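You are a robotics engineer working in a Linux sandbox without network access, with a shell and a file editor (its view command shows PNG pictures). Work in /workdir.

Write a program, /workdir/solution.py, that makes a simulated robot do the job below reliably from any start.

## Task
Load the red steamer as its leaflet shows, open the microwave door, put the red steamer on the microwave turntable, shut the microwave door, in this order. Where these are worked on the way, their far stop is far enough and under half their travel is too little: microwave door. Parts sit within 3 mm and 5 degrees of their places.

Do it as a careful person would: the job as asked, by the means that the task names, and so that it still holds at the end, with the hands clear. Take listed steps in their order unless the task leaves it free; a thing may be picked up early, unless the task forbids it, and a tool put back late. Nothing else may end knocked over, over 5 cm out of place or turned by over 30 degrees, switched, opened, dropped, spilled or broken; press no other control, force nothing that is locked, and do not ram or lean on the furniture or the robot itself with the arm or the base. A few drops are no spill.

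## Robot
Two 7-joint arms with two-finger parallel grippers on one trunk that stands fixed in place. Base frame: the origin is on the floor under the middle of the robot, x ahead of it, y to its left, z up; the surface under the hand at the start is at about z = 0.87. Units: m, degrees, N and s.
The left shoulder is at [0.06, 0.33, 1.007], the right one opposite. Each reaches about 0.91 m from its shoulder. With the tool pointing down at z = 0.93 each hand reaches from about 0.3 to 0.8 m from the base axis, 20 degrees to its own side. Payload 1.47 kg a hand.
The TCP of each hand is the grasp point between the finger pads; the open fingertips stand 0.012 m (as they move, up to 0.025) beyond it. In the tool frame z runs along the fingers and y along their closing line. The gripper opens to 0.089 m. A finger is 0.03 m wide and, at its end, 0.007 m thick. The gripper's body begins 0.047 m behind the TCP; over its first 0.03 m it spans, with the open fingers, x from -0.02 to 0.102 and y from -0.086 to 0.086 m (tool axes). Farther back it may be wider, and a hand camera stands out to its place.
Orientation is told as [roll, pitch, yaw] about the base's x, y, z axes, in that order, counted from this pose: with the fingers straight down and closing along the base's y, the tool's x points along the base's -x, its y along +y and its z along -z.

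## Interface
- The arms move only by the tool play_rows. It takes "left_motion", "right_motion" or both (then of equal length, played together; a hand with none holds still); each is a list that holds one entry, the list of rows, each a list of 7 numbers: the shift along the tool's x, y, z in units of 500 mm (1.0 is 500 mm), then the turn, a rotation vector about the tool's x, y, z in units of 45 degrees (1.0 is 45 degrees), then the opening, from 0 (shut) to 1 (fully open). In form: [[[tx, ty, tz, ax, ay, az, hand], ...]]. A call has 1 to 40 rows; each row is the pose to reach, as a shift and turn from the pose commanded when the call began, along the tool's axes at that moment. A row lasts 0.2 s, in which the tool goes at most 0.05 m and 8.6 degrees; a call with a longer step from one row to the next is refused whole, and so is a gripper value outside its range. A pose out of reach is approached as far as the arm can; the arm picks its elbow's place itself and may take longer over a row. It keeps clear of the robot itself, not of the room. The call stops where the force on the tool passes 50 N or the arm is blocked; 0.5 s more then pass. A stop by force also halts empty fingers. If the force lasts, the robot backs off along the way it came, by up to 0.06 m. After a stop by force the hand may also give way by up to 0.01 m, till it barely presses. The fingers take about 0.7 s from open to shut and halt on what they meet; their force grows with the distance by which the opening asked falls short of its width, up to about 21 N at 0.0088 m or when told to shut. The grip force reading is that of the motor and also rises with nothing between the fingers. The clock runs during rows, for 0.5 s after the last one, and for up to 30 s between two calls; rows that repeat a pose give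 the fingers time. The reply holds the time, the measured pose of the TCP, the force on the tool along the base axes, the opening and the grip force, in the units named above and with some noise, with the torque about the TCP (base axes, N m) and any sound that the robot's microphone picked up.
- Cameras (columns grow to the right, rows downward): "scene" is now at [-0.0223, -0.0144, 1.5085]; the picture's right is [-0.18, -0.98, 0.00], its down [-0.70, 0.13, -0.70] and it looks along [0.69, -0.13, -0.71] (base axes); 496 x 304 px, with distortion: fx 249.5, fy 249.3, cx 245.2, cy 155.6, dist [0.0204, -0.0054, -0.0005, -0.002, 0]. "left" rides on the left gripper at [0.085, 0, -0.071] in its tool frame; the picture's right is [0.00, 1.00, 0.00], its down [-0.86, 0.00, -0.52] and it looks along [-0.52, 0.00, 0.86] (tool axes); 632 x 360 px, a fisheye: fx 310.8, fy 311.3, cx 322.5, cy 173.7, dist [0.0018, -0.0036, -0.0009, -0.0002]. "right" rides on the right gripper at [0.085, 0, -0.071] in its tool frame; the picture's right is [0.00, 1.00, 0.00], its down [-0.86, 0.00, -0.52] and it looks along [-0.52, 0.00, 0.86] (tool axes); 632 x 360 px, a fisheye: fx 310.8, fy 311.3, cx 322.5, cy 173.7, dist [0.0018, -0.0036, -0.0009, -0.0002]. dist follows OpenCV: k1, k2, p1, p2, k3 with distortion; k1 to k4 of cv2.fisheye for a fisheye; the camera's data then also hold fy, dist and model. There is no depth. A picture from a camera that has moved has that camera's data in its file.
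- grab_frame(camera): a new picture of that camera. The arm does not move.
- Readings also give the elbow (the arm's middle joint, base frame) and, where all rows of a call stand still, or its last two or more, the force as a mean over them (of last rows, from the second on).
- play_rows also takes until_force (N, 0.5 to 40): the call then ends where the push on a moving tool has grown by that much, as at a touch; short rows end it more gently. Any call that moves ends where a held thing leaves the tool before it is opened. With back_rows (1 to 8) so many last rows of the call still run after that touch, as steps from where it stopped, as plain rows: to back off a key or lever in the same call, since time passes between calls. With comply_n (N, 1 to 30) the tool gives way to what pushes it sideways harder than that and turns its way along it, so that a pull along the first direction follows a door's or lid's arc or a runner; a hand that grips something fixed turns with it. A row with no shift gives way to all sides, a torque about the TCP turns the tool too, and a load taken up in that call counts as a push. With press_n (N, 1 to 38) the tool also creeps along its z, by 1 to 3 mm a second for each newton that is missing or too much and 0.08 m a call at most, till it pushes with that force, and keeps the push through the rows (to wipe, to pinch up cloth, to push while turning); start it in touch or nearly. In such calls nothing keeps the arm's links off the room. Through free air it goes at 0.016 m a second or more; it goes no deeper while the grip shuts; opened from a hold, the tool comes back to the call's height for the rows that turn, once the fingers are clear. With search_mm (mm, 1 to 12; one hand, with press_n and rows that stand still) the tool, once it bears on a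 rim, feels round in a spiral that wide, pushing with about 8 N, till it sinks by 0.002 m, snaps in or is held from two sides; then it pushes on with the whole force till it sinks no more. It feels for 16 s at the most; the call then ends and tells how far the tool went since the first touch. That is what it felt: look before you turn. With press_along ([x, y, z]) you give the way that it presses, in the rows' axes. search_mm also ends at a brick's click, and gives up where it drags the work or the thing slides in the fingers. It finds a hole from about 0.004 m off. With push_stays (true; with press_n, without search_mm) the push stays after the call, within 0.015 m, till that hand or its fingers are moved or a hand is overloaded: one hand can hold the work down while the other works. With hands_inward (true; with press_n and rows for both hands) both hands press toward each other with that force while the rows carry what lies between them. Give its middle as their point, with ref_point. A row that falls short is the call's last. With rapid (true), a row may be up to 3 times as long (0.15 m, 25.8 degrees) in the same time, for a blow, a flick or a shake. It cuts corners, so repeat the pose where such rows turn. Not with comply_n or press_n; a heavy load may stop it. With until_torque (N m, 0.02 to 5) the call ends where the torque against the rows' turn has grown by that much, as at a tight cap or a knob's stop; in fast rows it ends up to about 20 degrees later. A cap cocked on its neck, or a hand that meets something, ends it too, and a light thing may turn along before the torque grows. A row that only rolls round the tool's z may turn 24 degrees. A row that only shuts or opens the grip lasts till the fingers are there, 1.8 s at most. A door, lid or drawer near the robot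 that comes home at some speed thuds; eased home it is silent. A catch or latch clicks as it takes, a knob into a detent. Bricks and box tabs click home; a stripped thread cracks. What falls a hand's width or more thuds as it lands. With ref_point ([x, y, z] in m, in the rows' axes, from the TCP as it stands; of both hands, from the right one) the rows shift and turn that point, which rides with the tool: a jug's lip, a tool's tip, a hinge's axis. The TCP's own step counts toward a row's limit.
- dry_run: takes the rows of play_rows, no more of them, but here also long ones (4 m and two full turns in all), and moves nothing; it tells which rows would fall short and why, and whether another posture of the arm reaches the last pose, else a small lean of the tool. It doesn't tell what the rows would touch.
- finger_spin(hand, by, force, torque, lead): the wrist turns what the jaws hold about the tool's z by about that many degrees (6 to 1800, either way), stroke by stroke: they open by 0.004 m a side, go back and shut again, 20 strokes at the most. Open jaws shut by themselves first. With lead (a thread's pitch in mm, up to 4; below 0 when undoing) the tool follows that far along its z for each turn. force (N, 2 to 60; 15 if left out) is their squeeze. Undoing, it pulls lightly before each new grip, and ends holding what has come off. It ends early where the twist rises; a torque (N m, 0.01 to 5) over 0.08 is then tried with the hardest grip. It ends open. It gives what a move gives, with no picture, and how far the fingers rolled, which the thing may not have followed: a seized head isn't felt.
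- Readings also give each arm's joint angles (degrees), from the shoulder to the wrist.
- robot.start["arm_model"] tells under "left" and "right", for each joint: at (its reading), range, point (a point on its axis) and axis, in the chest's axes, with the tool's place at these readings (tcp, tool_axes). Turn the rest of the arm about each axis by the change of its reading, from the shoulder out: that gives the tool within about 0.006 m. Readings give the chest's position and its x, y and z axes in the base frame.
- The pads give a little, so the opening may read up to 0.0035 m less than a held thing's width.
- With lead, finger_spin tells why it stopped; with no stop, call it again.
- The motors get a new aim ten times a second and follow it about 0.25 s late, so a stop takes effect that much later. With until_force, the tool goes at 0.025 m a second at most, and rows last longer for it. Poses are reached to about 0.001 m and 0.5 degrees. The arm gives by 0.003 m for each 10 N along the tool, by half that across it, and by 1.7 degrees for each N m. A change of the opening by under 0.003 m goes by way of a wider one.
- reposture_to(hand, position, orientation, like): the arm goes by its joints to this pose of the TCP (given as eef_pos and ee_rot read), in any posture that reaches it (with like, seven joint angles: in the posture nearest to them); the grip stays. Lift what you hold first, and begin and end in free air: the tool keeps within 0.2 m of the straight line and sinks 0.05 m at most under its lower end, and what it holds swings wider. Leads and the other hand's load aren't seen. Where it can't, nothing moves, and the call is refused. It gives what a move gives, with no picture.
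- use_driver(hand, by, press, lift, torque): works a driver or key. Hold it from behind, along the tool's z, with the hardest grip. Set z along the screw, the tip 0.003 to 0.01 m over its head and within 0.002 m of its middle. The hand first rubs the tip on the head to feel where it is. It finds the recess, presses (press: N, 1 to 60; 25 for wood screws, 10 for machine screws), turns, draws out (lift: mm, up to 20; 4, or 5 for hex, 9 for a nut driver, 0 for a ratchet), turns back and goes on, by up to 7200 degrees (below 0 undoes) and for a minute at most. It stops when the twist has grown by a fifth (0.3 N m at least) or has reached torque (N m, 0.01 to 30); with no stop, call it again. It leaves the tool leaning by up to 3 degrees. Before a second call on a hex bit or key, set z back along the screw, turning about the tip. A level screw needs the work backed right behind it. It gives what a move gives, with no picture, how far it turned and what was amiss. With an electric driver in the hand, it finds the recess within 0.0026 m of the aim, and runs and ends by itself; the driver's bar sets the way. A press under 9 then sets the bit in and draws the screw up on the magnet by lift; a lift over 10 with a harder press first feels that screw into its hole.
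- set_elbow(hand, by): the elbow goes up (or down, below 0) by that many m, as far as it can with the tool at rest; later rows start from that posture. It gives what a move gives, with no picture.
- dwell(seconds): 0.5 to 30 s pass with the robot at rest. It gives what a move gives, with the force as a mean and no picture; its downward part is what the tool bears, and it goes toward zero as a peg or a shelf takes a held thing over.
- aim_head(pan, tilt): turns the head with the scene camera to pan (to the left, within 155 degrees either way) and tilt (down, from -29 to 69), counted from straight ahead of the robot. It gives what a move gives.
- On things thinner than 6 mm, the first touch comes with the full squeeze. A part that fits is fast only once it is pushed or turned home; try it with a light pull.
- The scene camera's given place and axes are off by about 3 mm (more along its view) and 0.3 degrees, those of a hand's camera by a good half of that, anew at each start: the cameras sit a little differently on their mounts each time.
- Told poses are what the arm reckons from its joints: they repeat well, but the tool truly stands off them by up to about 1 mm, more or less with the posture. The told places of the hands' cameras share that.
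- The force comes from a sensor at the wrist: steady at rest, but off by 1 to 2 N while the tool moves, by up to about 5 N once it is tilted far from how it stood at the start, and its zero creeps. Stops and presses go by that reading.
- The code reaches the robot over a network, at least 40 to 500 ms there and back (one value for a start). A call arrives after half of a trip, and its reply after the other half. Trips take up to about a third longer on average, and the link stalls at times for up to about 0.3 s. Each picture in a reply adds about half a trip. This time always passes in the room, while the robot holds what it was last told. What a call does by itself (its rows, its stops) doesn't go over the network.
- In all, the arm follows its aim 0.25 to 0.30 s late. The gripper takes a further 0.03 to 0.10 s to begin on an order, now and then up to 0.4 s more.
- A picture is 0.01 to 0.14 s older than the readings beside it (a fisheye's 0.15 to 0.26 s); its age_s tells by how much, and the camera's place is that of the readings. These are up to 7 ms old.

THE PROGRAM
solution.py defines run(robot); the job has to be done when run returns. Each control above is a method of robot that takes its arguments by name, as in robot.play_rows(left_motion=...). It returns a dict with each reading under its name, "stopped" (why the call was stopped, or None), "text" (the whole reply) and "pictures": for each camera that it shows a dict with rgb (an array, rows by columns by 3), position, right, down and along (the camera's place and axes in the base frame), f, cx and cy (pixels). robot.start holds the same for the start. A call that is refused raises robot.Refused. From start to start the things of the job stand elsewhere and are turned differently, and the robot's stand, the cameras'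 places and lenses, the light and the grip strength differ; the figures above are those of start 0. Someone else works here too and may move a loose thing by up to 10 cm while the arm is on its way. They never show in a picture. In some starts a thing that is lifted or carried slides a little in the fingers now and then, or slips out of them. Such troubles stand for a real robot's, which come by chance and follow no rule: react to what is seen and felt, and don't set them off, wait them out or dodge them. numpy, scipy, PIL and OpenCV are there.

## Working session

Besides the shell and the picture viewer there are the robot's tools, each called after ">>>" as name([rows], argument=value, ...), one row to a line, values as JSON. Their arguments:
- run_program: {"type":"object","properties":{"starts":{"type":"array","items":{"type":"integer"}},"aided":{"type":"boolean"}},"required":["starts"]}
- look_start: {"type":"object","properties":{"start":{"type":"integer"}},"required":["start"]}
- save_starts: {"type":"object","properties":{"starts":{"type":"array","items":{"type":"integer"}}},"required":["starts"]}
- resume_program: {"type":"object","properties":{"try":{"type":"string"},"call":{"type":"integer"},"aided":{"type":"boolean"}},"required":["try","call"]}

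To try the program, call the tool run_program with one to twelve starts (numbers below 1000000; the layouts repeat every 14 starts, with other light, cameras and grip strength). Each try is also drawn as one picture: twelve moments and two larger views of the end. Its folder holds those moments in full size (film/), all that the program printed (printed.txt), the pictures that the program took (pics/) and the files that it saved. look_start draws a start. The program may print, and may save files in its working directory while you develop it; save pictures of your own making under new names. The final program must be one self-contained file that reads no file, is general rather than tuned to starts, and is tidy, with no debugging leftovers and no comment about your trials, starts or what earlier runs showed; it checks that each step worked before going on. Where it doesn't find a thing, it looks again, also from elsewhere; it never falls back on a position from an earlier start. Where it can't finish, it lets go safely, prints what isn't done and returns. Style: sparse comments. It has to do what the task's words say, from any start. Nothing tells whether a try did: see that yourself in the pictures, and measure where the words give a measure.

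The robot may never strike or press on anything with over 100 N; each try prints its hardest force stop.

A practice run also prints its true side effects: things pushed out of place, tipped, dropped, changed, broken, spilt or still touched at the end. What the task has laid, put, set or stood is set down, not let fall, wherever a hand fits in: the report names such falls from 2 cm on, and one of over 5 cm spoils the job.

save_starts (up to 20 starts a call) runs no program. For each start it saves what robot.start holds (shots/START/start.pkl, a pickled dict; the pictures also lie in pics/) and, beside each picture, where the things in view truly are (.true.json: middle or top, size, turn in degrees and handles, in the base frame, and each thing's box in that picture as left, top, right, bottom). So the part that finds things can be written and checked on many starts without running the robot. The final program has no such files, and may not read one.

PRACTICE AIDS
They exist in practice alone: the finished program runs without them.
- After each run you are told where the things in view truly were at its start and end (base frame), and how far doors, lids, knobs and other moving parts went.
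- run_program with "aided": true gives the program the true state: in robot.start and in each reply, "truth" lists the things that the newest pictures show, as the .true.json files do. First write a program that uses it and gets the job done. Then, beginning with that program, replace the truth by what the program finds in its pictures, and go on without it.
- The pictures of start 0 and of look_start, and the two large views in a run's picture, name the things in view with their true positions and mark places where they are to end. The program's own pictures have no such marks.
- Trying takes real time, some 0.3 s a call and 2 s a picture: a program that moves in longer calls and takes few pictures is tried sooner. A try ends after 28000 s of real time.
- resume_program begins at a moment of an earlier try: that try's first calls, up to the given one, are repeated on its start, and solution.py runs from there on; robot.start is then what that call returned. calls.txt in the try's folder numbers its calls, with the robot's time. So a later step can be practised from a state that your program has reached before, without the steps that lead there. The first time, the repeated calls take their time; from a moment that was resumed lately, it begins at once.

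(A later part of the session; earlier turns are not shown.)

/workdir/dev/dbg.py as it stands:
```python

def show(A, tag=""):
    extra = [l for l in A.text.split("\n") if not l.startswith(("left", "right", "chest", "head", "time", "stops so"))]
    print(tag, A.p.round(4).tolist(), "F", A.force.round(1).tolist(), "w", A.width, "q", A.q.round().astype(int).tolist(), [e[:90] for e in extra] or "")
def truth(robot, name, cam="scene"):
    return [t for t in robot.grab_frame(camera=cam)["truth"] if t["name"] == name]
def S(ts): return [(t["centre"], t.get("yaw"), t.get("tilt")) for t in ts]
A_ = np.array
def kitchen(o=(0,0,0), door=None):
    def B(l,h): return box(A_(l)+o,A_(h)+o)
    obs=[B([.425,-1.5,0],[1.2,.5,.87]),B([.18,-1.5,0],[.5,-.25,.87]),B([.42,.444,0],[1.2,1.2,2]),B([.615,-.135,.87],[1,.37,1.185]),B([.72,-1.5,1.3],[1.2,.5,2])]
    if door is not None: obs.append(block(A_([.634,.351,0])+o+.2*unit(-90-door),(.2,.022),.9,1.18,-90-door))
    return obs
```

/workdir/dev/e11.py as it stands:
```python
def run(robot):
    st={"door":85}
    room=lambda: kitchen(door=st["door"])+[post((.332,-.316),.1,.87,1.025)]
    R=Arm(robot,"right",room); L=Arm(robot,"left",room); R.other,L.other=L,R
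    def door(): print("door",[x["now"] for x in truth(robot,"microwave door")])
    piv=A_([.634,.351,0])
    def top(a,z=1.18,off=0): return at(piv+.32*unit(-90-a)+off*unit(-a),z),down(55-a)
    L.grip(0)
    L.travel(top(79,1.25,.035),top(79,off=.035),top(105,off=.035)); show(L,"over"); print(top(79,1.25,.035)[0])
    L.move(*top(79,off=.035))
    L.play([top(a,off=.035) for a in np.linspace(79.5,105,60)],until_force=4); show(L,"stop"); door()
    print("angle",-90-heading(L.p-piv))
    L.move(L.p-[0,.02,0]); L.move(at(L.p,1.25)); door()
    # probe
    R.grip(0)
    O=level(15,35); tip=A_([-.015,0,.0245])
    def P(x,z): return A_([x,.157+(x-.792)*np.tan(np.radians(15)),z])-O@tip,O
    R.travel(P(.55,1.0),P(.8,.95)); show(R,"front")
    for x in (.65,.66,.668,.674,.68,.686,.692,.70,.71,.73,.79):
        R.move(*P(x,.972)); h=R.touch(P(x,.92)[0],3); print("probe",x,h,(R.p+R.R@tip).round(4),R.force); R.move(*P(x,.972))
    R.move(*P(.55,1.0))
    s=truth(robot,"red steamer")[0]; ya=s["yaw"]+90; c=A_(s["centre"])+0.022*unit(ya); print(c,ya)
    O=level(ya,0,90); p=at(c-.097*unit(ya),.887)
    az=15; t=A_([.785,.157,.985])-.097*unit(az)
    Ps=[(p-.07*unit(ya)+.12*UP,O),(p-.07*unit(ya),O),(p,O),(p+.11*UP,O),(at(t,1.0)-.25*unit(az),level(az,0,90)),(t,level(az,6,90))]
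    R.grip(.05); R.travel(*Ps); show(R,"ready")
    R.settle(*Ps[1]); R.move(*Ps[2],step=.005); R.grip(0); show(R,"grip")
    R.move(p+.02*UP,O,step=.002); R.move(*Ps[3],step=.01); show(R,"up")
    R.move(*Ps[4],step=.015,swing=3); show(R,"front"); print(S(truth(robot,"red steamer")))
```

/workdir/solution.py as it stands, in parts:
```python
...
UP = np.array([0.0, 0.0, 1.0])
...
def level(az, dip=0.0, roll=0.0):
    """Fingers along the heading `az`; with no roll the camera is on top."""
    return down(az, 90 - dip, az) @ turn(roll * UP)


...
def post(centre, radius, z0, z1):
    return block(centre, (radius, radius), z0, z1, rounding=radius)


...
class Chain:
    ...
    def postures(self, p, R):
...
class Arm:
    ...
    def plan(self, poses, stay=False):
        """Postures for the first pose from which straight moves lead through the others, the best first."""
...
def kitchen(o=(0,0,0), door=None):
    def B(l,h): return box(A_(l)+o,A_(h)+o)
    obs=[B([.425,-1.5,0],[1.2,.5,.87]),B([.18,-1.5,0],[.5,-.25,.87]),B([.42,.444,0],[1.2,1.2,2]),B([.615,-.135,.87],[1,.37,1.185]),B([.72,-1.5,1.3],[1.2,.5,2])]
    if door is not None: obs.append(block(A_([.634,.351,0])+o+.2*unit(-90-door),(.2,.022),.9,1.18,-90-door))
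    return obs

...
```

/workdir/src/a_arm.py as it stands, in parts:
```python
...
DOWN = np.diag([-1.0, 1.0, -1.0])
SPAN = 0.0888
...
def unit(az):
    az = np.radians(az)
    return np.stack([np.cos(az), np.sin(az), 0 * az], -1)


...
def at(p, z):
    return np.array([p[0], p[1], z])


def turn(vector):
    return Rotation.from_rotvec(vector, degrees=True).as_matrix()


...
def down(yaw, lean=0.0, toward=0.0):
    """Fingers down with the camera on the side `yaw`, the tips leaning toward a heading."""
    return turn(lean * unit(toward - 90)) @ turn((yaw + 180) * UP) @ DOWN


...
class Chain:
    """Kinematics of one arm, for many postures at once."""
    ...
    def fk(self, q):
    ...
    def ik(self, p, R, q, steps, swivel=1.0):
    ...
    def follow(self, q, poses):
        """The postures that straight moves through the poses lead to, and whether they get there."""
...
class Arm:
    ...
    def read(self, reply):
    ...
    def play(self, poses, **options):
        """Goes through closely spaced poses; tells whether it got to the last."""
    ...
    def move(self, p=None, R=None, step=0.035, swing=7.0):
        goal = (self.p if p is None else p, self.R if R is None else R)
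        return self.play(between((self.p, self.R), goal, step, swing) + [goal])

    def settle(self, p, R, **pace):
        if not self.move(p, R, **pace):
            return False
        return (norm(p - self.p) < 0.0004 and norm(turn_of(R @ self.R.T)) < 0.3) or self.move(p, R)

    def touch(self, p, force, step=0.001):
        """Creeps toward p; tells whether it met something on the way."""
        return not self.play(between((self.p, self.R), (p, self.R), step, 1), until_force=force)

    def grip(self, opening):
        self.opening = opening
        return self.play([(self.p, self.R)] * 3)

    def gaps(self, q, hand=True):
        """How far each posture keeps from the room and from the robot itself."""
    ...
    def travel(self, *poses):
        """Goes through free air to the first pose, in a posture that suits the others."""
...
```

>>> resume_program(try="012_start1", call=237, aided=true)

```text
start 1: the program crashed; ended at 600 s after 10 calls; force stops 0; side effects: none; picture: runs/014_start1/film.png
truly, at the start (base frame, m): red steamer middle [0.343, -0.339, 0.885], turned -88.0 degrees; green steamer basket middle [0.347, -0.526, 0.899], turned -92.0 degrees; corn piece middle [0.489, -0.245, 0.89], turned 23.0 degrees; corn piece middle [0.625, -0.258, 0.89], turned -32.0 degrees; corn piece middle [0.624, -0.381, 0.89], turned -40.0 degrees; corn piece middle [0.668, -0.476, 0.886], turned -90.0 degrees; white steamer basket middle [0.342, -0.696, 0.899], turned -92.0 degrees; dumpling middle [0.555, -0.234, 0.889], turned -90.0 degrees; dumpling middle [0.555, -0.295, 0.889], turned -90.0 degrees; dumpling middle [0.734, -0.308, 0.885], turned -170.0 degrees; dumpling middle [0.555, -0.417, 0.889], turned -90.0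 degrees; red steamer lid middle [0.337, -0.866, 0.888], turned -92.0 degrees; white vent plug middle [0.485, -0.314, 0.887], turned 17.0 degrees; microwave door middle [0.638, 0.154, 1.039], turned to 0.0 degrees (shut 0.0, open 100.0); one key middle [0.615, -0.066, 1.076], slid to -0.0 (shut 0.0, open 0.001); power level key middle [0.615, -0.08, 1.096], slid to -0.0 (shut 0.0, open 0.001)
truly, at the end (base frame, m): red steamer middle [0.326, -0.295, 0.885], turned -165.0 degrees; green steamer basket middle [0.332, -0.316, 0.919], turned -166.0 degrees; white steamer basket middle [0.332, -0.316, 0.963], turned -167.0 degrees; red steamer lid middle [0.332, -0.316, 0.996], turned -168.0 degrees; white vent plug middle [0.332, -0.316, 1.011], turned -64.0 degrees; microwave door middle [0.439, 0.381, 1.039], turned to 100.0 degrees (shut 0.0, open 100.0); microwave turntable top [0.792, 0.157, 0.948], turned -90.0 degrees; lunch tray middle [0.56, -0.325, 0.876], turned -90.0 degrees; reheat key middle [0.614, -0.117, 1.094], slid to -0.0 (shut 0.0, open 0.001); hot drink key middle [0.614, -0.117, 1.068], slid to -0.0 (shut 0.0, open 0.001); soup key middle [0.614, -0.117, 1.045], slid to -0.0 (shut 0.0, open 0.001); mug middle [0.53, -0.54, 0.917], turned -125.0 degrees; baked potato key middle [0.614, -0.117, 1.023], slid to -0.0 (shut 0.0, open 0.001); three key middle [0.614, -0.094, 1.076], slid to -0.0 (shut 0.0, open 0.001); ready meal key middle [0.614, -0.117, 1.0], slid to -0.0 (shut 0.0, open 0.001); six key middle [0.614, -0.094, 1.056], slid to -0.0 (shut 0.0, open 0.001)
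truly, parts that move: microwave door turns from 0 (shut) to 100 (open) degrees: 0 at the start, 0 to 100 on the way, 100 at the end; one key slides from 0 (shut) to 1 (open) mm: -0 at the start, -0 to -0 on the way, -0 at the end; power level key slides from 0 (shut) to 1 (open) mm: -0 at the start, -0 to -0 on the way, -0 at the end; reheat key slides from 0 (shut) to 1 (open) mm: -0 at the start, -0 to -0 on the way, -0 at the end; hot drink key slides from 0 (shut) to 1 (open) mm: -0 at the start, -0 to -0 on the way, -0 at the end; soup key slides from 0 (shut) to 1 (open) mm: -0 at the start, -0 to -0 on the way, -0 at the end; baked potato key slides from 0 (shut) to 1 (open) mm: -0 at the start, -0 to -0 on the way, -0 at the end; three key slides from 0 (shut) to 1 (open) mm: -0 at the start, -0 to -0 on the way, -0 at the end
over [0.3264, 0.2555, 1.2499] F [-0.1, 0.6, 1.0] w 0.0 q [15, -27, 0, 94, 0, 113, -9] 
[0.32655762 0.25558417 1.25      ]
stop [0.3131, 0.3744, 1.1799] F [-0.1, -0.4, 0.5] w 0.0 q [19, -39, -15, 113, -10, 105, -42] ['stopped in row 12 (left hand): the force on the tool changed by as much as was asked; the ']
door [100.0]
angle -265.82937847222115
door [100.0]
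Traceback (most recent call last):
  File "solution.py", line 331, in run
    R.travel(P(.55,1.0),P(.8,.95)); show(R,"front")
    ~~~~~~~~^^^^^^^^^^^^^^^^^^^^^^
  File "solution.py", line 299, in travel
    raise Trouble(f"the {self.side} arm finds no way to {np.round(poses[0][0], 2)}")
<run_path>.Trouble: the right arm finds no way to [0.54 0.09 1.03]
```

```bash
cd /workdir && cat > dev/fake.py <<'E'
import pickle
class Fake:
    class Refused(Exception): pass
    def __init__(s, n=1, q=None, things=()):
        s.start=pickle.load(open(f'/workdir/shots/{n}/start.pkl','rb')); s.things=things
        s.C={k:Chain(s.start,k) for k in ('left','right')}
        s.q={k:np.array(s.start[k+'_joint angles']) for k in s.C}; s.q.update(q or {}); s.w={k:SPAN for k in s.C}
        s.start.update(s.reply())
    def reply(s):
        r={'stopped':None,'text':''}
        for k,C in s.C.items():
            p,R=C.fk(s.q[k])[:2]
            r.update({k+'_eef_pos':p[0],k+'_ee_rot':Rotation.from_matrix(R[0]@DOWN).as_euler('xyz',degrees=True),k+'_joint angles':s.q[k],k+'_width':s.w[k],k+'_force':[0,0,0]})
        return r
    def play_rows(s,**kw):
        for k,C in s.C.items():
            if k+'_motion' in kw:
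                p,R=C.fk(s.q[k])[:2]; p,R=p[0],R[0]
                for r in np.array(kw[k+'_motion'][0]):
                    q,ok=C.ik(p+R@r[:3]*.5,R@turn(r[3:6]*45),s.q[k][None],20); s.q[k]=q[0]; s.w[k]=r[6]*SPAN
                    if not ok[0]: print('SHORT',k)
        return s.reply()
    def reposture_to(s,hand,position,orientation,like): s.q[hand]=np.array(like); return s.reply()
    def dwell(s,seconds): return s.reply()
    def grab_frame(s,camera): return {'truth':s.things}
E
python3 - <<'E'
import re
s=open('/workdir/dev/e11.py').read()
a=s.index('    L.grip(0)'); b=s.index('    # probe'); c=s.index('    s=truth')
probe=s[b:c].replace('R.grip','L.grip').replace('R.travel','L.travel').replace('R.move','L.move').replace('R.touch','L.touch').replace('R.p+R.R','L.p+L.R').replace('R.force','L.force').replace('show(R','show(L').replace('(15','(-12')
s=s[:a]+probe+'    L.travel((A_([.33,.2,1.3]),down(0))); show(L,"park")\n'+s[c:]
open('/workdir/dev/e11.py','w').write(s.replace('"door":85','"door":100'))
E
cat src/a_arm.py dev/dbg.py dev/e11.py > solution.py; cat > dev/t.py <<'E'
exec(open('solution.py').read()); exec(open('dev/fake.py').read())
run(Fake(1,{'left':A_([19, -39, -15, 113, -10, 105, -42.]),'right':A_([-3,0,0,100,0,100,30.])},[dict(name='red steamer',centre=[.326,-.295,.885],yaw=-165)]))
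E
time python3 dev/t.py
```

```text
Traceback (most recent call last):
  File "/workdir/dev/t.py", line 2, in <module>
    run(Fake(1,{'left':A_([19, -39, -15, 113, -10, 105, -42.]),'right':A_([-3,0,0,100,0,100,30.])},[dict(name='red steamer',centre=[.326,-.295,.885],yaw=-165)]))
    ~~~^^^^^^^^^^^^^^^^^^^^^^^^^^^^^^^^^^^^^^^^^^^^^^^^^^^^^^^^^^^^^^^^^^^^^^^^^^^^^^^^^^^^^^^^^^^^^^^^^^^^^^^^^^^^^^^^^^^^^^^^^^^^^^^^^^^^^^^^^^^^^^^^^^^^^^^^^^
  File "<string>", line 325, in run
  File "<string>", line 299, in travel
Trouble: the left arm finds no way to [0.54 0.21 1.03]

real	0m0.524s
user	0m0.555s
sys	0m0.064s
```

```bash
cd /workdir && cat > dev/t2.py <<'E'
exec(open('solution.py').read()); exec(open('dev/fake.py').read())
robot=Fake(1,{'left':A_([19, -39, -15, 113, -10, 105, -42.]),'right':A_([-3,0,0,100,0,100,30.])})
room=lambda: kitchen(door=100)+[post((.332,-.316),.1,.87,1.025)]
R=Arm(robot,"right",room); L=Arm(robot,"left",room); R.other,L.other=L,R
tip=A_([-.015,0,.0245])
for A in (L,R):
 for az in (-12,0,15,30):
  for dip in (20,35):
    O=level(az,dip)
    def P(x,z): return A_([x,.157+(x-.792)*np.tan(np.radians(az)),z])-O@tip,O
    r=A.plan([P(.58,1.0),P(.8,.95)]); print(A.side,az,dip,len(A.chain.postures(*P(.58,1))),[(round(m,3),q.round().tolist()) for m,q in r[:1]])
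E
time python3 dev/t2.py
```

```text
left -12 20 11 []
left -12 35 18 []
left 0 20 18 []
left 0 35 19 []
left 15 20 22 []
left 15 35 17 []
left 30 20 16 []
left 30 35 18 []
right -12 20 10 []
right -12 35 10 []
right 0 20 20 []
right 0 35 10 []
right 15 20 23 []
right 15 35 19 []
right 30 20 21 []
right 30 35 21 []
real	0m1.524s
user	0m1.693s
sys	0m0.032s
```

```bash
cd /workdir && sed -i 's/L.travel(P(.55,1.0),P(.8,.95))/L.travel(P(.58,1.0),P(.72,.95))/; s/L.move(\*P(.55,1.0))/L.move(*P(.58,1.0))/; s/(-12/(0/g' dev/e11.py && cat src/a_arm.py dev/dbg.py dev/e11.py > solution.py; time python3 dev/t.py
```

```text
front [0.5685, 0.157, 1.0263] F [0.0, 0.0, 0.0] w 0.0 q [17, -10, 0, 135, -84, 14, 94] ['']
probe 0.65 False [0.65  0.157 0.92 ] [0. 0. 0.]
probe 0.66 False [0.66  0.157 0.92 ] [0. 0. 0.]
probe 0.668 False [0.668 0.157 0.92 ] [0. 0. 0.]
probe 0.674 False [0.674 0.157 0.92 ] [0. 0. 0.]
probe 0.68 False [0.68  0.157 0.92 ] [0. 0. 0.]
probe 0.686 False [0.686 0.157 0.92 ] [0. 0. 0.]
probe 0.692 False [0.692 0.157 0.92 ] [0. 0. 0.]
probe 0.7 False [0.7   0.157 0.92 ] [0. 0. 0.]
probe 0.71 False [0.71  0.157 0.92 ] [0. 0. 0.]
probe 0.73 False [0.73  0.157 0.92 ] [0. 0. 0.]
probe 0.79 False [0.79  0.157 0.92 ] [0. 0. 0.]
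park [0.33, 0.2, 1.3] F [0.0, 0.0, 0.0] w 0.0 q [26, -16, 0, 75, 0, 121, 26] ['']
[ 0.33169402 -0.31625037  0.885     ] -75
ready [0.2885, -0.1549, 1.007] F [0.0, 0.0, 0.0] w 0.05 q [58, 17, 15, 120, -43, 128, -114] ['']
grip [0.3065, -0.2226, 0.887] F [0.0, 0.0, 0.0] w 0.0 q [53, 27, 11, 131, -45, 110, -102] ['']
up [0.3065, -0.2226, 0.997] F [0.0, 0.0, 0.0] w 0.0 q [53, 9, 13, 133, -46, 120, -115] ['']
front [0.4498, 0.0672, 1.0] F [0.0, 0.0, 0.0] w 0.0 q [50, 4, 12, 140, -127, 66, -119] ['']
[([0.326, -0.295, 0.885], -165, None)]
real	0m1.731s
user	0m1.778s
sys	0m0.083s
```

>>> resume_program(try="014_start1", call=246, aided=true)

```text
start 1: the program ran to its end; ended at 740 s after 51 calls; force stops 0; side effects: steamer pan is still touched; picture: runs/015_start1/film.png
truly, at the start (base frame, m): red steamer middle [0.343, -0.339, 0.885], turned -88.0 degrees; green steamer basket middle [0.347, -0.526, 0.899], turned -92.0 degrees; corn piece middle [0.489, -0.245, 0.89], turned 23.0 degrees; corn piece middle [0.625, -0.258, 0.89], turned -32.0 degrees; corn piece middle [0.624, -0.381, 0.89], turned -40.0 degrees; corn piece middle [0.668, -0.476, 0.886], turned -90.0 degrees; white steamer basket middle [0.342, -0.696, 0.899], turned -92.0 degrees; dumpling middle [0.555, -0.234, 0.889], turned -90.0 degrees; dumpling middle [0.555, -0.295, 0.889], turned -90.0 degrees; dumpling middle [0.734, -0.308, 0.885], turned -170.0 degrees; dumpling middle [0.555, -0.417, 0.889], turned -90.0 degrees; red steamer lid middle [0.337, -0.866, 0.888], turned -92.0 degrees; white vent plug middle [0.485, -0.314, 0.887], turned 17.0 degrees; microwave door middle [0.638, 0.154, 1.039], turned to 0.0 degrees (shut 0.0, open 100.0); one key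 middle [0.615, -0.066, 1.076], slid to -0.0 (shut 0.0, open 0.001); power level key middle [0.615, -0.08, 1.096], slid to -0.0 (shut 0.0, open 0.001)
truly, at the end (base frame, m): red steamer middle [0.524, 0.087, 0.995], turned -75.0 degrees; green steamer basket middle [0.546, 0.092, 1.028], turned -76.0 degrees; white steamer basket middle [0.547, 0.093, 1.072], turned -77.0 degrees; red steamer lid middle [0.548, 0.093, 1.105], turned -77.0 degrees; white vent plug middle [0.548, 0.093, 1.12], turned 26.0 degrees; microwave door middle [0.439, 0.381, 1.039], turned to 100.0 degrees (shut 0.0, open 100.0); timer key middle [0.615, -0.066, 1.014], slid to -0.0 (shut 0.0, open 0.001); seven key middle [0.615, -0.066, 1.035], slid to -0.0 (shut 0.0, open 0.001); add thirty seconds key middle [0.615, -0.07, 0.972], slid to -0.0 (shut 0.0, open 0.001); four key middle [0.615, -0.066, 1.056], slid to -0.0 (shut 0.0, open 0.001); defrost key middle [0.615, -0.08, 0.992], slid to -0.0 (shut 0.0, open 0.001); zero key middle [0.615, -0.08, 1.014], slid to -0.0 (shut 0.0, open 0.001); eight key middle [0.615, -0.08, 1.035], slid to -0.0 (shut 0.0, open 0.001); one key middle [0.615, -0.066, 1.076], slid to -0.0 (shut 0.0, open 0.001); start key middle [0.615, -0.08, 0.951], slid to -0.0 (shut 0.0, open 0.001); five key middle [0.615, -0.08, 1.056], slid to -0.0 (shut 0.0, open 0.001)
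truly, parts that move: microwave door turns from 0 (shut) to 100 (open) degrees: 0 at the start, 0 to 100 on the way, 100 at the end; one key slides from 0 (shut) to 1 (open) mm: -0 at the start, -0 to -0 on the way, -0 at the end; power level key slides from 0 (shut) to 1 (open) mm: -0 at the start, -0 to -0 on the way, -0 at the end; reheat key slides from 0 (shut) to 1 (open) mm: -0 at the start, -0 to -0 on the way, -0 at the end; hot drink key slides from 0 (shut) to 1 (open) mm: -0 at the start, -0 to -0 on the way, -0 at the end; soup key slides from 0 (shut) to 1 (open) mm: -0 at the start, -0 to -0 on the way, -0 at the end; baked potato key slides from 0 (shut) to 1 (open) mm: -0 at the start, -0 to -0 on the way, -0 at the end; three key slides from 0 (shut) to 1 (open) mm: -0 at the start, -0 to -0 on the way, -0 at the end
front [0.5685, 0.1569, 1.0263] F [0.1, -0.5, 1.2] w 0.0 q [21, -10, -3, 135, -84, 15, 94] 
probe 0.65 True [0.6488 0.1568 0.9333] [-0.3  0.4  1. ]
probe 0.66 True [0.6601 0.1568 0.9493] [ 0.  -0.3  0.8]
probe 0.668 True [0.6677 0.156  0.9587] [ 0.  -0.4  1. ]
probe 0.674 True [0.6748 0.1572 0.9567] [ 1.6 -0.3  1. ]
probe 0.68 True [0.6803 0.1564 0.9529] [ 1.2 -0.6  1.1]
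probe 0.686 True [0.687  0.1565 0.9484] [1.1 0.  0.8]
probe 0.692 True [0.6919 0.1566 0.9479] [ 0.3 -0.1  1.4]
probe 0.7 True [0.7002 0.1574 0.9479] [0.5 0.  1.5]
probe 0.71 True [0.7101 0.1569 0.9478] [ 0.1 -0.1  1. ]
probe 0.73 True [0.73   0.1574 0.9481] [ 0.3 -0.2  1.3]
probe 0.79 True [0.7896 0.1563 0.9479] [ 0.7 -0.3  1.3]
park [0.3298, 0.2, 1.3004] F [-0.1, -0.2, 0.3] w 0.0 q [26, -16, 0, 74, 0, 121, 26] 
[ 0.33169402 -0.31625037  0.885     ] -75.0
ready [0.2886, -0.1545, 1.0066] F [0.9, 1.1, -1.0] w 0.0499 q [56, 18, 17, 120, -43, 128, -114] 
grip [0.3065, -0.2212, 0.8876] F [1.0, 2.4, 1.4] w 0.0208 q [51, 27, 14, 131, -46, 111, -102] 
up [0.3069, -0.2222, 0.9972] F [0.8, 1.0, -8.7] w 0.0213 q [50, 10, 16, 133, -46, 120, -114] 
front [0.4495, 0.0676, 0.9989] F [1.1, 0.7, -8.1] w 0.0213 q [45, 4, 17, 140, -127, 66, -119] 
[([0.524, 0.086, 0.993], -75.0, 2)]
```

```bash
cd /workdir && tail -2 runs/015_start1/calls.txt && cat > dev/e12.py <<'E'

def run(robot):
    st={"door":100}
    room=lambda: kitchen(door=st["door"])
    R=Arm(robot,"right",room); L=Arm(robot,"left",room); R.other,L.other=L,R
    R.opening=0
    def door(): print("door",[x["now"] for x in truth(robot,"microwave door")])
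    def st_(): print([(t["name"][-12:],t.get("centre",t.get("top")),t.get("yaw"),t.get("tilt")) for t in robot.grab_frame(camera="right")["truth"] if "steamer" in t["name"] or "turnt" in t["name"]])
    az=15; c=A_([.792,.157,0]); u=unit(az)
    def P(r,z,dip): return at(c-r*u,z),level(az,dip,90)
    R.move(*P(.33,.993,-1),step=.01); R.move(*P(.24,.993,-1),step=.01); show(R,"in")
    R.move(*P(.1545,.993,4),step=.006); show(R,"over"); st_()
    R.touch(P(.1545,.97,4)[0],4); show(R,"down"); st_()
    R.grip(.024); show(R,"open"); R.grip(.032); show(R,"open"); st_()
    R.move(R.p-.055*R.R[:,2],step=.005); R.grip(0); show(R,"out")
    def Q(r,z): return at(c-r*u,z)-.0245*level(az,8,90)[:,2],level(az,8,90)
    R.settle(*Q(.182,.985))
    for r,z in ((.16,.985),(.145,.984),(.13,.978),(.12,.974),(.114,.974)):
        R.move(*Q(r,z),step=.002); show(R,r); st_()
    R.move(*Q(.14,.99),step=.005); R.move(*Q(.33,1.0)); st_()
    R.travel((A_([.35,-.4,1.15]),down(0))); show(R,"park")
    piv=A_([.634,.351,0])
    def top(a,z=1.18,off=0): return at(piv+.32*unit(-90-a)+off*unit(-a),z),down(55-a)
    L.travel(top(109,1.25),top(109),top(60),top(30),top(4)); L.move(*top(109)); show(L,"behind")
    L.play([top(a) for a in np.linspace(108,12,60)]); show(L,"swung"); door()
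    for a in (10,8,7,6.5,6,5.5,5):
        L.move(*top(a),step=.002); show(L,a); door()
        if L.force[0]<-15: break
    L.move(*top(10)); L.move(*top(15,1.25)); door()
E
cat src/a_arm.py dev/dbg.py dev/e12.py > solution.py
```

```text
296 739.2 s play_rows
297 739.4 s grab_frame
```

>>> resume_program(try="015_start1", call=296, aided=true)

```text
start 1: the program crashed; ended at 792 s after 28 calls; force stops 0; side effects: none; picture: runs/016_start1/film.png
truly, at the start (base frame, m): red steamer middle [0.343, -0.339, 0.885], turned -88.0 degrees; green steamer basket middle [0.347, -0.526, 0.899], turned -92.0 degrees; corn piece middle [0.489, -0.245, 0.89], turned 23.0 degrees; corn piece middle [0.625, -0.258, 0.89], turned -32.0 degrees; corn piece middle [0.624, -0.381, 0.89], turned -40.0 degrees; corn piece middle [0.668, -0.476, 0.886], turned -90.0 degrees; white steamer basket middle [0.342, -0.696, 0.899], turned -92.0 degrees; dumpling middle [0.555, -0.234, 0.889], turned -90.0 degrees; dumpling middle [0.555, -0.295, 0.889], turned -90.0 degrees; dumpling middle [0.734, -0.308, 0.885], turned -170.0 degrees; dumpling middle [0.555, -0.417, 0.889], turned -90.0 degrees; red steamer lid middle [0.337, -0.866, 0.888], turned -92.0 degrees; white vent plug middle [0.485, -0.314, 0.887], turned 17.0 degrees; microwave door middle [0.638, 0.154, 1.039], turned to 0.0 degrees (shut 0.0, open 100.0); one key middle [0.615, -0.066, 1.076], slid to -0.0 (shut 0.0, open 0.001); power level key middle [0.615, -0.08, 1.096], slid to -0.0 (shut 0.0, open 0.001)
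truly, at the end (base frame, m): red steamer middle [0.771, 0.154, 0.963], turned -76.0 degrees; green steamer basket middle [0.792, 0.159, 0.997], turned -76.0 degrees; white steamer basket middle [0.793, 0.159, 1.041], turned -76.0 degrees; red steamer lid middle [0.793, 0.16, 1.074], turned -76.0 degrees; microwave door middle [0.439, 0.381, 1.039], turned to 100.0 degrees (shut 0.0, open 100.0); mug middle [0.53, -0.54, 0.917], turned -125.0 degrees; lunch tray middle [0.56, -0.325, 0.876], turned -90.0 degrees; reheat key middle [0.614, -0.117, 1.094], slid to -0.0 (shut 0.0, open 0.001); hot drink key middle [0.614, -0.117, 1.068], slid to -0.0 (shut 0.0, open 0.001); soup key middle [0.614, -0.117, 1.045], slid to -0.0 (shut 0.0, open 0.001); long steamer tray middle [0.342, -0.696, 0.876], turned -92.0 degrees; baked potato key middle [0.614, -0.117, 1.023], slid to -0.0 (shut 0.0, open 0.001); three key middle [0.614, -0.094, 1.076], slid to -0.0 (shut 0.0, open 0.001); ready meal key middle [0.614, -0.117, 1.0], slid to -0.0 (shut 0.0, open 0.001); six key middle [0.614, -0.094, 1.056], slid to -0.0 (shut 0.0, open 0.001); power level key middle [0.615, -0.08, 1.096], slid to -0.0 (shut 0.0, open 0.001)
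truly, parts that move: microwave door turns from 0 (shut) to 100 (open) degrees: 0 at the start, 0 to 100 on the way, 100 at the end; one key slides from 0 (shut) to 1 (open) mm: -0 at the start, -0 to -0 on the way, -0 at the end; power level key slides from 0 (shut) to 1 (open) mm: -0 at the start, -0 to -0 on the way, -0 at the end; reheat key slides from 0 (shut) to 1 (open) mm: -0 at the start, -0 to -0 on the way, -0 at the end; hot drink key slides from 0 (shut) to 1 (open) mm: -0 at the start, -0 to -0 on the way, -0 at the end; soup key slides from 0 (shut) to 1 (open) mm: -0 at the start, -0 to -0 on the way, -0 at the end; baked potato key slides from 0 (shut) to 1 (open) mm: -0 at the start, -0 to -0 on the way, -0 at the end; three key slides from 0 (shut) to 1 (open) mm: -0 at the start, -0 to -0 on the way, -0 at the end
), ('ve turntable', [0.792, 0.157, 0.948], -90.0, None), ('rntable tray', [0.792, 0.157, 0.951], -89.0, 0), ('able carrier', [0.792, 0.157, 0.94], None, None)]
0.13 [0.6417, 0.1181, 0.9835] F [-1.9, 0.0, 3.1] w 0.0 q [38, 29, 6, 101, -134, 42, -126] 
[('red steamer', [0.754, 0.149, 0.966], -76.0, 2), ('eamer basket', [0.777, 0.155, 0.999], -76.0, 2), ('eamer basket', [0.779, 0.155, 1.043], -76.0, 2), (' steamer lid', [0.78, 0.156, 1.076], -76.0, 2), ('ve turntable', [0.792, 0.157, 0.948], -90.0, None), ('rntable tray', [0.792, 0.157, 0.951], -89.0, 0), ('able carrier', [0.792, 0.157, 0.94], None, None)]
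0.12 [0.6536, 0.1187, 0.9747] F [1.4, 0.9, -0.5] w 0.0 q [38, 32, 6, 98, -135, 41, -126] 
[('red steamer', [0.768, 0.153, 0.963], -76.0, 0), ('eamer basket', [0.79, 0.158, 0.997], -76.0, 0), ('eamer basket', [0.791, 0.158, 1.041], -76.0, 0), (' steamer lid', [0.791, 0.159, 1.074], -76.0, 0), ('ve turntable', [0.792, 0.157, 0.948], -90.0, None), ('rntable tray', [0.792, 0.157, 0.951], -89.0, 0), ('able carrier', [0.792, 0.157, 0.94], None, None)]
0.114 [0.6575, 0.1214, 0.9762] F [-0.8, 0.3, -1.4] w 0.0 q [38, 32, 6, 97, -134, 41, -127] 
[('red steamer', [0.771, 0.154, 0.963], -76.0, 0), ('eamer basket', [0.792, 0.159, 0.997], -76.0, 0), ('eamer basket', [0.793, 0.159, 1.041], -76.0, 0), (' steamer lid', [0.793, 0.16, 1.074], -76.0, 0), ('ve turntable', [0.792, 0.157, 0.948], -90.0, None), ('rntable tray', [0.792, 0.157, 0.951], -89.0, 0), ('able carrier', [0.792, 0.157, 0.94], None, None)]
[('red steamer', [0.771, 0.154, 0.963], -76.0, 0), ('eamer basket', [0.792, 0.159, 0.997], -76.0, 0), ('eamer basket', [0.793, 0.159, 1.041], -76.0, 0), (' steamer lid', [0.793, 0.16, 1.074], -76.0, 0), ('ve turntable', [0.792, 0.157, 0.948], -90.0, None)]
park [0.3498, -0.4006, 1.1503] F [0.2, 0.3, 0.2] w 0.0 q [-13, -32, 0, 116, 0, 96, -13] 
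Traceback (most recent call last):
  File "solution.py", line 336, in run
    L.travel(top(109,1.25),top(109),top(60),top(30),top(4)); L.move(*top(109)); show(L,"behind")
    ~~~~~~~~^^^^^^^^^^^^^^^^^^^^^^^^^^^^^^^^^^^^^^^^^^^^^^^
  File "solution.py", line 299, in travel
    raise Trouble(f"the {self.side} arm finds no way to {np.round(poses[0][0], 2)}")
<run_path>.Trouble: the left arm finds no way to [0.33 0.46 1.25]
```

```bash
cd /workdir && head -18 runs/016_start1/printed.txt | cut -c1-200; tail -1 runs/016_start1/calls.txt
cat > dev/t2.py <<'E'
exec(open('solution.py').read()); exec(open('dev/fake.py').read())
robot=Fake(1,{'left':A_([26, -16, 0, 74, 0, 121, 26.]),'right':A_([-13, -32, 0, 116, 0, 96, -13.])})
for d in ((0,0),(0,.1),(.05,.15),(0,-.1),(0,-.15),(-.05,0),(.1,0)):
  o=A_([*d,0]); room=lambda: kitchen(o)
  R=Arm(robot,"right",room); L=Arm(robot,"left",room); R.other,L.other=L,R
  piv=A_([.634,.351,0])+o
  for r in (.32,.28):
    def top(a,z=1.18,off=0): return at(piv+r*unit(-90-a)+off*unit(-a),z),down(55-a)
    P=[top(109,1.25),top(109),top(60),top(30),top(4)]
    q=L.chain.postures(*P[0]); Q,ok=L.chain.follow(q,P); g=L.gaps(Q.reshape(-1,7),False).reshape(Q.shape[:2])
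    print(d,r,ok,g.min(0).round(3),g.argmin(0),len(g),Q[g.argmin(0)[0],0].round())
E
python3 dev/t2.py
```

```text
in [0.5606, 0.0946, 0.9921] F [1.2, 1.0, -8.3] w 0.0213 q [43, 19, 8, 121, -138, 61, -118] 
over [0.6425, 0.1176, 0.9929] F [1.0, 1.1, -8.3] w 0.0213 q [39, 29, 6, 102, -138, 46, -123] 
[('red steamer', [0.718, 0.135, 0.984], -75.0, 5), ('eamer basket', [0.742, 0.141, 1.016], -76.0, 5), ('eamer basket', [0.746, 0.142, 1.059], -77.0, 5), (' steamer lid', [0.748, 0.143, 1.092], -77.0, 
down [0.6428, 0.1169, 0.9826] F [1.4, 1.3, -3.9] w 0.0213 q [39, 30, 6, 102, -139, 48, -122] ['stopped in row 15 (right hand): the force on the tool changed by as much as was asked; the']
[('red steamer', [0.718, 0.134, 0.974], -75.0, 4), ('eamer basket', [0.742, 0.14, 1.006], -76.0, 4), ('eamer basket', [0.745, 0.141, 1.05], -77.0, 4), (' steamer lid', [0.748, 0.142, 1.083], -77.0, 4)
open [0.6431, 0.1166, 0.9836] F [1.4, 1.1, -1.0] w 0.0239 q [39, 30, 6, 102, -140, 48, -121] 
open [0.643, 0.1164, 0.9819] F [1.3, 1.1, -0.4] w 0.032 q [39, 30, 6, 102, -139, 48, -122] 
[('red steamer', [0.719, 0.134, 0.973], -75.0, 6), ('eamer basket', [0.744, 0.141, 1.005], -76.0, 6), ('eamer basket', [0.749, 0.142, 1.048], -76.0, 6), (' steamer lid', [0.753, 0.143, 1.081], -76.0, 
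out [0.5902, 0.1028, 0.985] F [1.1, 1.2, -0.5] w 0.0 q [41, 22, 7, 114, -137, 52, -121] 
0.16 [0.6143, 0.1089, 0.988] F [0.2, 0.7, -0.1] w 0.0 q [39, 24, 6, 107, -134, 44, -125] 
[('red steamer', [0.728, 0.137, 0.972], -75.0, 6), ('eamer basket', [0.752, 0.144, 1.004], -75.0, 6), ('eamer basket', [0.757, 0.145, 1.048], -75.0, 6), (' steamer lid', [0.761, 0.146, 1.08], -75.0, 6
0.145 [0.6289, 0.1131, 0.9881] F [1.1, 1.1, -0.6] w 0.0 q [39, 27, 6, 104, -134, 43, -126] 
[('red steamer', [0.748, 0.147, 0.966], -76.0, 2), ('eamer basket', [0.771, 0.153, 1.0], -76.0, 2), ('eamer basket', [0.773, 0.153, 1.043], -76.0, 2), (' steamer lid', [0.774, 0.154, 1.076], -76.0, 2)
0.13 [0.6417, 0.1181, 0.9835] F [-1.9, 0.0, 3.1] w 0.0 q [38, 29, 6, 101, -134, 42, -126] 
[('red steamer', [0.754, 0.149, 0.966], -76.0, 2), ('eamer basket', [0.777, 0.155, 0.999], -76.0, 2), ('eamer basket', [0.779, 0.155, 1.043], -76.0, 2), (' steamer lid', [0.78, 0.156, 1.076], -76.0, 2
0.12 [0.6536, 0.1187, 0.9747] F [1.4, 0.9, -0.5] w 0.0 q [38, 32, 6, 98, -135, 41, -126] 
[('red steamer', [0.768, 0.153, 0.963], -76.0, 0), ('eamer basket', [0.79, 0.158, 0.997], -76.0, 0), ('eamer basket', [0.791, 0.158, 1.041], -76.0, 0), (' steamer lid', [0.791, 0.159, 1.074], -76.0, 0
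0.114 [0.6575, 0.1214, 0.9762] F [-0.8, 0.3, -1.4] w 0.0 q [38, 32, 6, 97, -134, 41, -127] 
324 791.9 s reposture_to
(0, 0) 0.32 [False] [-0.014] [18] 19 [-165.  -61.  153.    7.   41.  134.   82.]
(0, 0) 0.28 [False False False] [ 0.002  0.006 -0.034] [ 8  0 16] 17 [-88. -61.  43.  96.  47. 126. -36.]
(0, 0.1) 0.32 [False False False] [0.009 0.027 0.044] [9 9 0] 19 [-94. -63.  36. 103.  41. 127. -53.]
(0, 0.1) 0.28 [False False False] [0.006 0.006 0.006] [0 0 0] 17 [-85. -13.  40.  78.   9. 111. -97.]
(0.05, 0.15) 0.32 [False False False] [ 0.044  0.044 -0.016] [ 0  0 18] 19 [-80.   1.  40.  68.  -1. 112. -94.]
(0.05, 0.15) 0.28 [False False False] [0.006 0.006 0.006] [0 0 0] 17 [-70.   8.  40.  61.  -5. 113. -86.]
(0, -0.1) 0.32 [False] [0.044] [0] 19 [ -5. -27.   0.  94.   0. 113. -59.]
(0, -0.1) 0.28 [False False False False] [-0.006 -0.007  0.006 -0.089] [ 7  7  0 16] 17 [-89. -66.  41.  91.  55. 132. -39.]
(0, -0.15) 0.32 [False] [0.044] [0] 19 [  5. -27.   0.  94.   0. 113. -49.]
(0, -0.15) 0.28 [False False False] [-0.01   0.006 -0.063] [ 6  0 16] 17 [-78. -57.  47.  92.  48. 123. -38.]
(-0.05, 0) 0.32 [False] [-0.019] [10] 19 [-47. -46.  40. 104.  30. 112.  -4.]
(-0.05, 0) 0.28 [ True] [0.006] [0] 17 [-23. -26.   0.  93.   0. 113. -77.]
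(0.1, 0) 0.32 [False False False] [-0.069 -0.011  0.044] [16 18  0] 19 [-172.  -79.  163.    0.   43.  145.   74.]
(0.1, 0) 0.28 [False False False] [ 0.006 -0.018 -0.078] [ 0 16 16] 17 [-54.   2.  40.  67.  -1. 112. -69.]
```

```bash
cd /workdir && cat > dev/t2.py <<'E'
exec(open('solution.py').read()); exec(open('dev/fake.py').read())
robot=Fake(1,{'left':A_([26, -16, 0, 74, 0, 121, 26.]),'right':A_([-13, -32, 0, 116, 0, 96, -13.])})
np.set_printoptions(suppress=True,linewidth=150)
for d in ((0,-.1),):
  o=A_([*d,0]); room=lambda: kitchen(o)
  R=Arm(robot,"right",room); L=Arm(robot,"left",room); R.other,L.other=L,R
  piv=A_([.634,.351,0])+o
  for r in (.32,):
    def top(a,z=1.18,off=0): return at(piv+r*unit(-90-a)+off*unit(-a),z),down(55-a)
    P=[top(109,1.25),top(109),top(60),top(30),top(4)]
    q=L.chain.postures(*P[0]); Q,ok=L.chain.follow(q,P); print(Q[:,0].round())
    print(L.chain.ik(*P[0],A_([[-5,10,0,90,0,90,r] for r in (-120,0,120.)]),45,0))
E
python3 dev/t2.py
```

```text
[[ -5. -27.   0.  94.   0. 113. -59.]
 [ -5. -31.   0. 104.   0. 108. -59.]
 [ -5. -34.   0. 112.   0. 102. -59.]
 [ -6. -34.   5. 112.   3. 102. -48.]
 [ -7. -33.  10. 111.   6. 102. -37.]
 [ -8. -32.  16. 109.   8. 102. -26.]
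 [-10. -30.  21. 107.  11. 101. -15.]
 [-11. -28.  27. 104.  12. 101.  -4.]
 [-12. -25.  33. 101.  13. 100.   8.]
 [-14. -21.  40.  96.  13. 100.  21.]
 [-17. -13.  47.  91.  10.  99.  32.]
 [-18.  -3.  55.  84.   3.  98.  45.]
 [-13.  10.  62.  75.  -9. 100.  59.]
 [ -2.  21.  61.  64. -19. 104.  71.]
 [ 11.  31.  57.  49. -27. 110.  79.]
 [ 33.  45.  43.  16. -35. 122.  77.]
 [ 26.  40.  48.  31. -34. 116.  88.]
 [ 31.  42.  41.  31. -34. 118.  92.]
 [ 34.  39.  24.  39. -23. 111.  92.]]
(array([[ -5.28823979, -27.35252871,   0.        ,  94.25273764,   0.00402974, 113.10766239, -59.27697668],
       [ -5.28823979, -27.35252871,   0.        ,  94.25273764,   0.00402974, 113.10766239, -59.27697668],
       [ -5.28820573, -27.35338169,   0.        ,  94.25393135,   0.00403122, 113.10682372, -59.27691654]]), array([ True,  True,  True]))
```

```bash
cd /workdir && cat > dev/t2.py <<'E'
exec(open('solution.py').read()); exec(open('dev/fake.py').read())
robot=Fake(1,{'left':A_([26, -16, 0, 74, 0, 121, 26.]),'right':A_([-43, -32, 0, 116, 0, 96, -13.])})
def f(r): return [(round(m,3),q.round().astype(int).tolist()) for m,q in r[:1]]
for d in ((0,0),(0,.1),(.05,.15),(0,-.1),(0,-.15),(-.05,0),(.1,0),(0,.15),(.1,-.1)):
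  o=A_([*d,0]); room=lambda: kitchen(o)
  R=Arm(robot,"right",room); L=Arm(robot,"left",room); R.other,L.other=L,R
  piv=A_([.634,.351,0])+o
  def top(a,off,z=1.155):
      O=down(-.8*a,np.interp(a,[30,85],[40,0]),-.8*a)
      return at(piv+.32*unit(-90-a)+off*unit(-a),z)-.0245*O[:,2],O
  print(d,'shut',f(L.plan([top(100,-.05,1.23)]+[top(a,-.04) for a in (100,75,50,25,0)])),'open',f(L.plan([top(18,.075,1.23)]+[top(a,.06) for a in (18,50,75,100)])))
  tip=np.array([0,-0.048,0.0125]); O=level(-36,0); t0=A_([0.6227,-0.0125,1.03])+o+0.021*unit(-36)-O@tip
  def arc(a): M=turn(-a*UP); return piv+M@(t0-piv),M@O
  print('   hook',f(L.plan([(t0-0.10*unit(-36),O),(t0,O),arc(18),(arc(18)[0]-0.07*unit(-54),arc(18)[1])])))
E
python3 dev/t2.py
```

```text
(0, 0) shut [] open [(np.float64(0.092), [34, 2, 0, 85, -15, 55, 23])]
   hook [(np.float64(0.077), [-9, 30, 50, 144, 1, -74, -22])]
(0, 0.1) shut [(np.float64(0.087), [18, -20, -40, 81, -14, 113, -106])] open [(np.float64(0.091), [23, -8, 0, 96, -7, 52, 10])]
   hook [(np.float64(0.074), [-30, 23, 50, 154, -18, -74, -13])]
(0.05, 0.15) shut [(np.float64(0.087), [-2, 1, -40, 67, 1, 112, -122])] open [(np.float64(0.091), [15, -2, 0, 90, 0, 52, 1])]
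   hook [(np.float64(0.088), [26, -8, -15, 146, 147, 52, -161])]
(0, -0.1) shut [] open [(np.float64(0.093), [43, 16, 0, 66, -20, 63, 32])]
   hook [(np.float64(0.083), [61, 29, -15, 130, 13, -67, 2])]
(0, -0.15) shut [(np.float64(0.048), [5, -27, 0, 93, 0, 114, -75])] open [(np.float64(0.093), [47, 27, 0, 50, -21, 69, 34])]
   hook [(np.float64(0.087), [15, 45, 50, 118, 17, -72, -40])]
(-0.05, 0) shut [] open [(np.float64(0.092), [37, -6, 0, 94, -17, 56, 28])]
   hook [(np.float64(0.073), [-5, 24, 50, 151, 7, -80, -20])]
(0.1, 0) shut [(np.float64(0.087), [28, -8, -40, 74, -6, 112, -94])] open [(np.float64(0.093), [28, 23, 0, 58, -10, 61, 16])]
   hook [(np.float64(0.085), [26, 30, 0, 125, -11, -66, 5])]
(0, 0.15) shut [(np.float64(0.086), [2, -9, -40, 75, -6, 112, -120])] open [(np.float64(0.091), [16, -11, 0, 100, -2, 51, 3])]
   hook [(np.float64(0.077), [-66, 50, 80, 160, -20, -62, -42])]
(0.1, -0.1) shut [(np.float64(0.087), [48, -14, -40, 78, -10, 112, -75])] open []
   hook [(np.float64(0.085), [2, 49, 50, 112, 4, -61, -37])]
```

```bash
cd /workdir && cat > dev/e13.py <<'E'

def run(robot):
    st={"door":100}
    room=lambda: kitchen(door=st["door"])
    R=Arm(robot,"right",room); L=Arm(robot,"left",room); R.other,L.other=L,R
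    def door(): print("door",[x["now"] for x in truth(robot,"microwave door")])
    piv=A_([.634,.351,0])
    def top(a,off,z=1.155):
        O=down(-.8*a,np.interp(a,[20,85],[45,0]),-.8*a)
        return at(piv+np.interp(a,[20,85],[.28,.32])*unit(-90-a)+off*unit(-a),z)-.0245*O[:,2],O
    L.travel(top(100,-.05,1.23),*[top(a,-.04) for a in (100,75,50)]); L.move(*top(100,-.05)); show(L,"behind")
    L.play([top(a,-.04) for a in np.linspace(100,50,30)]); show(L,"swung"); door()
    st["door"]=50
    L.move(*top(50,-.07,1.23))
    L.travel(top(50,-.07,1.23),*[top(a,-.04) for a in (50,25,0)]); L.move(*top(50,-.06)); show(L,"behind")
    L.play([top(a,-.04) for a in np.linspace(50,8,30)]); show(L,"swung"); door()
    for a in (4,2,1,0,-1,-2,-3):
        L.move(*top(a,-.04),step=.002); show(L,a); door()
        if L.force[0]<-15: break
    L.move(*top(0,-.1)); door()
    L.move(*top(0,-.15,1.23)); L.grip(SPAN); st["door"]=0
    for P in ((A_([.47,.05,1.0]),level(-20,0)),(A_([.55,.0,1.0]),level(-10,0))):
        L.travel(P); robot.grab_frame(camera="left")
E
cat src/a_arm.py dev/dbg.py dev/e13.py > solution.py; cat > dev/t.py <<'E'
exec(open('solution.py').read()); exec(open('dev/fake.py').read())
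run(Fake(1,{'left':A_([26, -16, 0, 74, 0, 121, 26.]),'right':A_([-13, -32, 0, 116, 0, 96, -13.])}))
E
python3 dev/t.py | tail -3
```

```text
-3 [0.5914, 0.0686, 1.1724] F [0.0, 0.0, 0.0] w 0.0888 q [-33, -9, 61, 106, -23, 42, 45] ['']
door []
door []
```

>>> resume_program(try="016_start1", call=324, aided=true)

```text
start 1: the program ran to its end; ended at 849 s after 33 calls; force stops 0; side effects: none; picture: runs/017_start1/film.png
truly, at the start (base frame, m): red steamer middle [0.343, -0.339, 0.885], turned -88.0 degrees; green steamer basket middle [0.347, -0.526, 0.899], turned -92.0 degrees; corn piece middle [0.489, -0.245, 0.89], turned 23.0 degrees; corn piece middle [0.625, -0.258, 0.89], turned -32.0 degrees; corn piece middle [0.624, -0.381, 0.89], turned -40.0 degrees; corn piece middle [0.668, -0.476, 0.886], turned -90.0 degrees; white steamer basket middle [0.342, -0.696, 0.899], turned -92.0 degrees; dumpling middle [0.555, -0.234, 0.889], turned -90.0 degrees; dumpling middle [0.555, -0.295, 0.889], turned -90.0 degrees; dumpling middle [0.734, -0.308, 0.885], turned -170.0 degrees; dumpling middle [0.555, -0.417, 0.889], turned -90.0 degrees; red steamer lid middle [0.337, -0.866, 0.888], turned -92.0 degrees; white vent plug middle [0.485, -0.314, 0.887], turned 17.0 degrees; microwave door middle [0.638, 0.154, 1.039], turned to 0.0 degrees (shut 0.0, open 100.0); one key middle [0.615, -0.066, 1.076], slid to -0.0 (shut 0.0, open 0.001); power level key middle [0.615, -0.08, 1.096], slid to -0.0 (shut 0.0, open 0.001)
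truly, at the end (base frame, m): red steamer middle [0.771, 0.154, 0.963], turned -76.0 degrees; green steamer basket middle [0.792, 0.159, 0.997], turned -76.0 degrees; white steamer basket middle [0.793, 0.159, 1.041], turned -76.0 degrees; red steamer lid middle [0.793, 0.16, 1.074], turned -76.0 degrees; white vent plug middle [0.793, 0.16, 1.089], turned 28.0 degrees; microwave door middle [0.638, 0.154, 1.039], turned to 0.0 degrees (shut 0.0, open 100.0); timer key middle [0.615, -0.066, 1.014], slid to -0.0 (shut 0.0, open 0.001); seven key middle [0.615, -0.066, 1.035], slid to -0.0 (shut 0.0, open 0.001); add thirty seconds key middle [0.615, -0.07, 0.972], slid to -0.0 (shut 0.0, open 0.001); defrost key middle [0.615, -0.08, 0.992], slid to -0.0 (shut 0.0, open 0.001); zero key middle [0.615, -0.08, 1.014], slid to -0.0 (shut 0.0, open 0.001); four key middle [0.615, -0.066, 1.056], slid to -0.0 (shut 0.0, open 0.001); eight key middle [0.615, -0.08, 1.035], slid to -0.0 (shut 0.0, open 0.001); start key middle [0.615, -0.08, 0.951], slid to -0.0 (shut 0.0, open 0.001); clock key middle [0.614, -0.094, 1.014], slid to -0.0 (shut 0.0, open 0.001); keep warm key middle [0.614, -0.091, 0.972], slid to -0.0 (shut 0.0, open 0.001)
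truly, parts that move: microwave door turns from 0 (shut) to 100 (open) degrees: 0 at the start, 0 to 100 on the way, 0 at the end; one key slides from 0 (shut) to 1 (open) mm: -0 at the start, -0 to -0 on the way, -0 at the end; power level key slides from 0 (shut) to 1 (open) mm: -0 at the start, -0 to -0 on the way, -0 at the end; timer key slides from 0 (shut) to 1 (open) mm: -0 at the start, -0 to -0 on the way, -0 at the end; seven key slides from 0 (shut) to 1 (open) mm: -0 at the start, -0 to -0 on the way, -0 at the end; add thirty seconds key slides from 0 (shut) to 1 (open) mm: -0 at the start, -0 to -0 on the way, -0 at the end; four key slides from 0 (shut) to 1 (open) mm: -0 at the start, -0 to -0 on the way, -0 at the end; defrost key slides from 0 (shut) to 1 (open) mm: -0 at the start, -0 to -0 on the way, -0 at the end
behind [0.3277, 0.4559, 1.1793] F [0.1, -0.3, 0.3] w 0.0 q [-22, -30, -2, 110, -1, 101, -104] 
swung [0.3726, 0.1963, 1.1774] F [-0.3, -0.1, 0.4] w 0.0 q [-28, -48, 23, 123, 35, 86, -47] 
door [51.3]
behind [0.359, 0.2113, 1.1779] F [-0.2, -0.1, 0.2] w 0.0 q [12, -45, 1, 127, 12, 76, -27] 
swung [0.5393, 0.0825, 1.1717] F [0.5, -0.6, 0.1] w 0.0 q [-15, -22, 40, 119, -3, 36, 24] 
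door [10.6]
4 [0.5564, 0.0749, 1.1729] F [0.2, -0.2, 0.1] w 0.0 q [-20, -18, 46, 115, -9, 37, 31] 
door [6.9]
2 [0.5672, 0.0733, 1.1718] F [-0.3, -0.3, 0.8] w 0.0 q [-23, -16, 50, 112, -13, 38, 36] 
door [4.6]
1 [0.5712, 0.0716, 1.1729] F [-0.2, -0.5, 0.5] w 0.0 q [-24, -14, 51, 111, -14, 38, 37] 
door [3.8]
0 [0.577, 0.0713, 1.172] F [-0.1, -0.4, 0.2] w 0.0 q [-26, -13, 54, 110, -17, 39, 40] 
door [2.7]
-1 [0.5808, 0.0706, 1.1722] F [-4.0, 0.7, 0.3] w 0.0 q [-28, -12, 55, 108, -19, 40, 42] 
door [1.9]
-2 [0.5878, 0.0689, 1.1728] F [0.2, -0.6, 0.4] w 0.0 q [-28, -10, 57, 107, -21, 41, 43] ['heard: click']
door [0.0]
-3 [0.5901, 0.0689, 1.1715] F [-3.4, 1.1, -0.6] w 0.0 q [-30, -8, 59, 106, -24, 43, 46] 
door [-0.0]
door [0.0]
```

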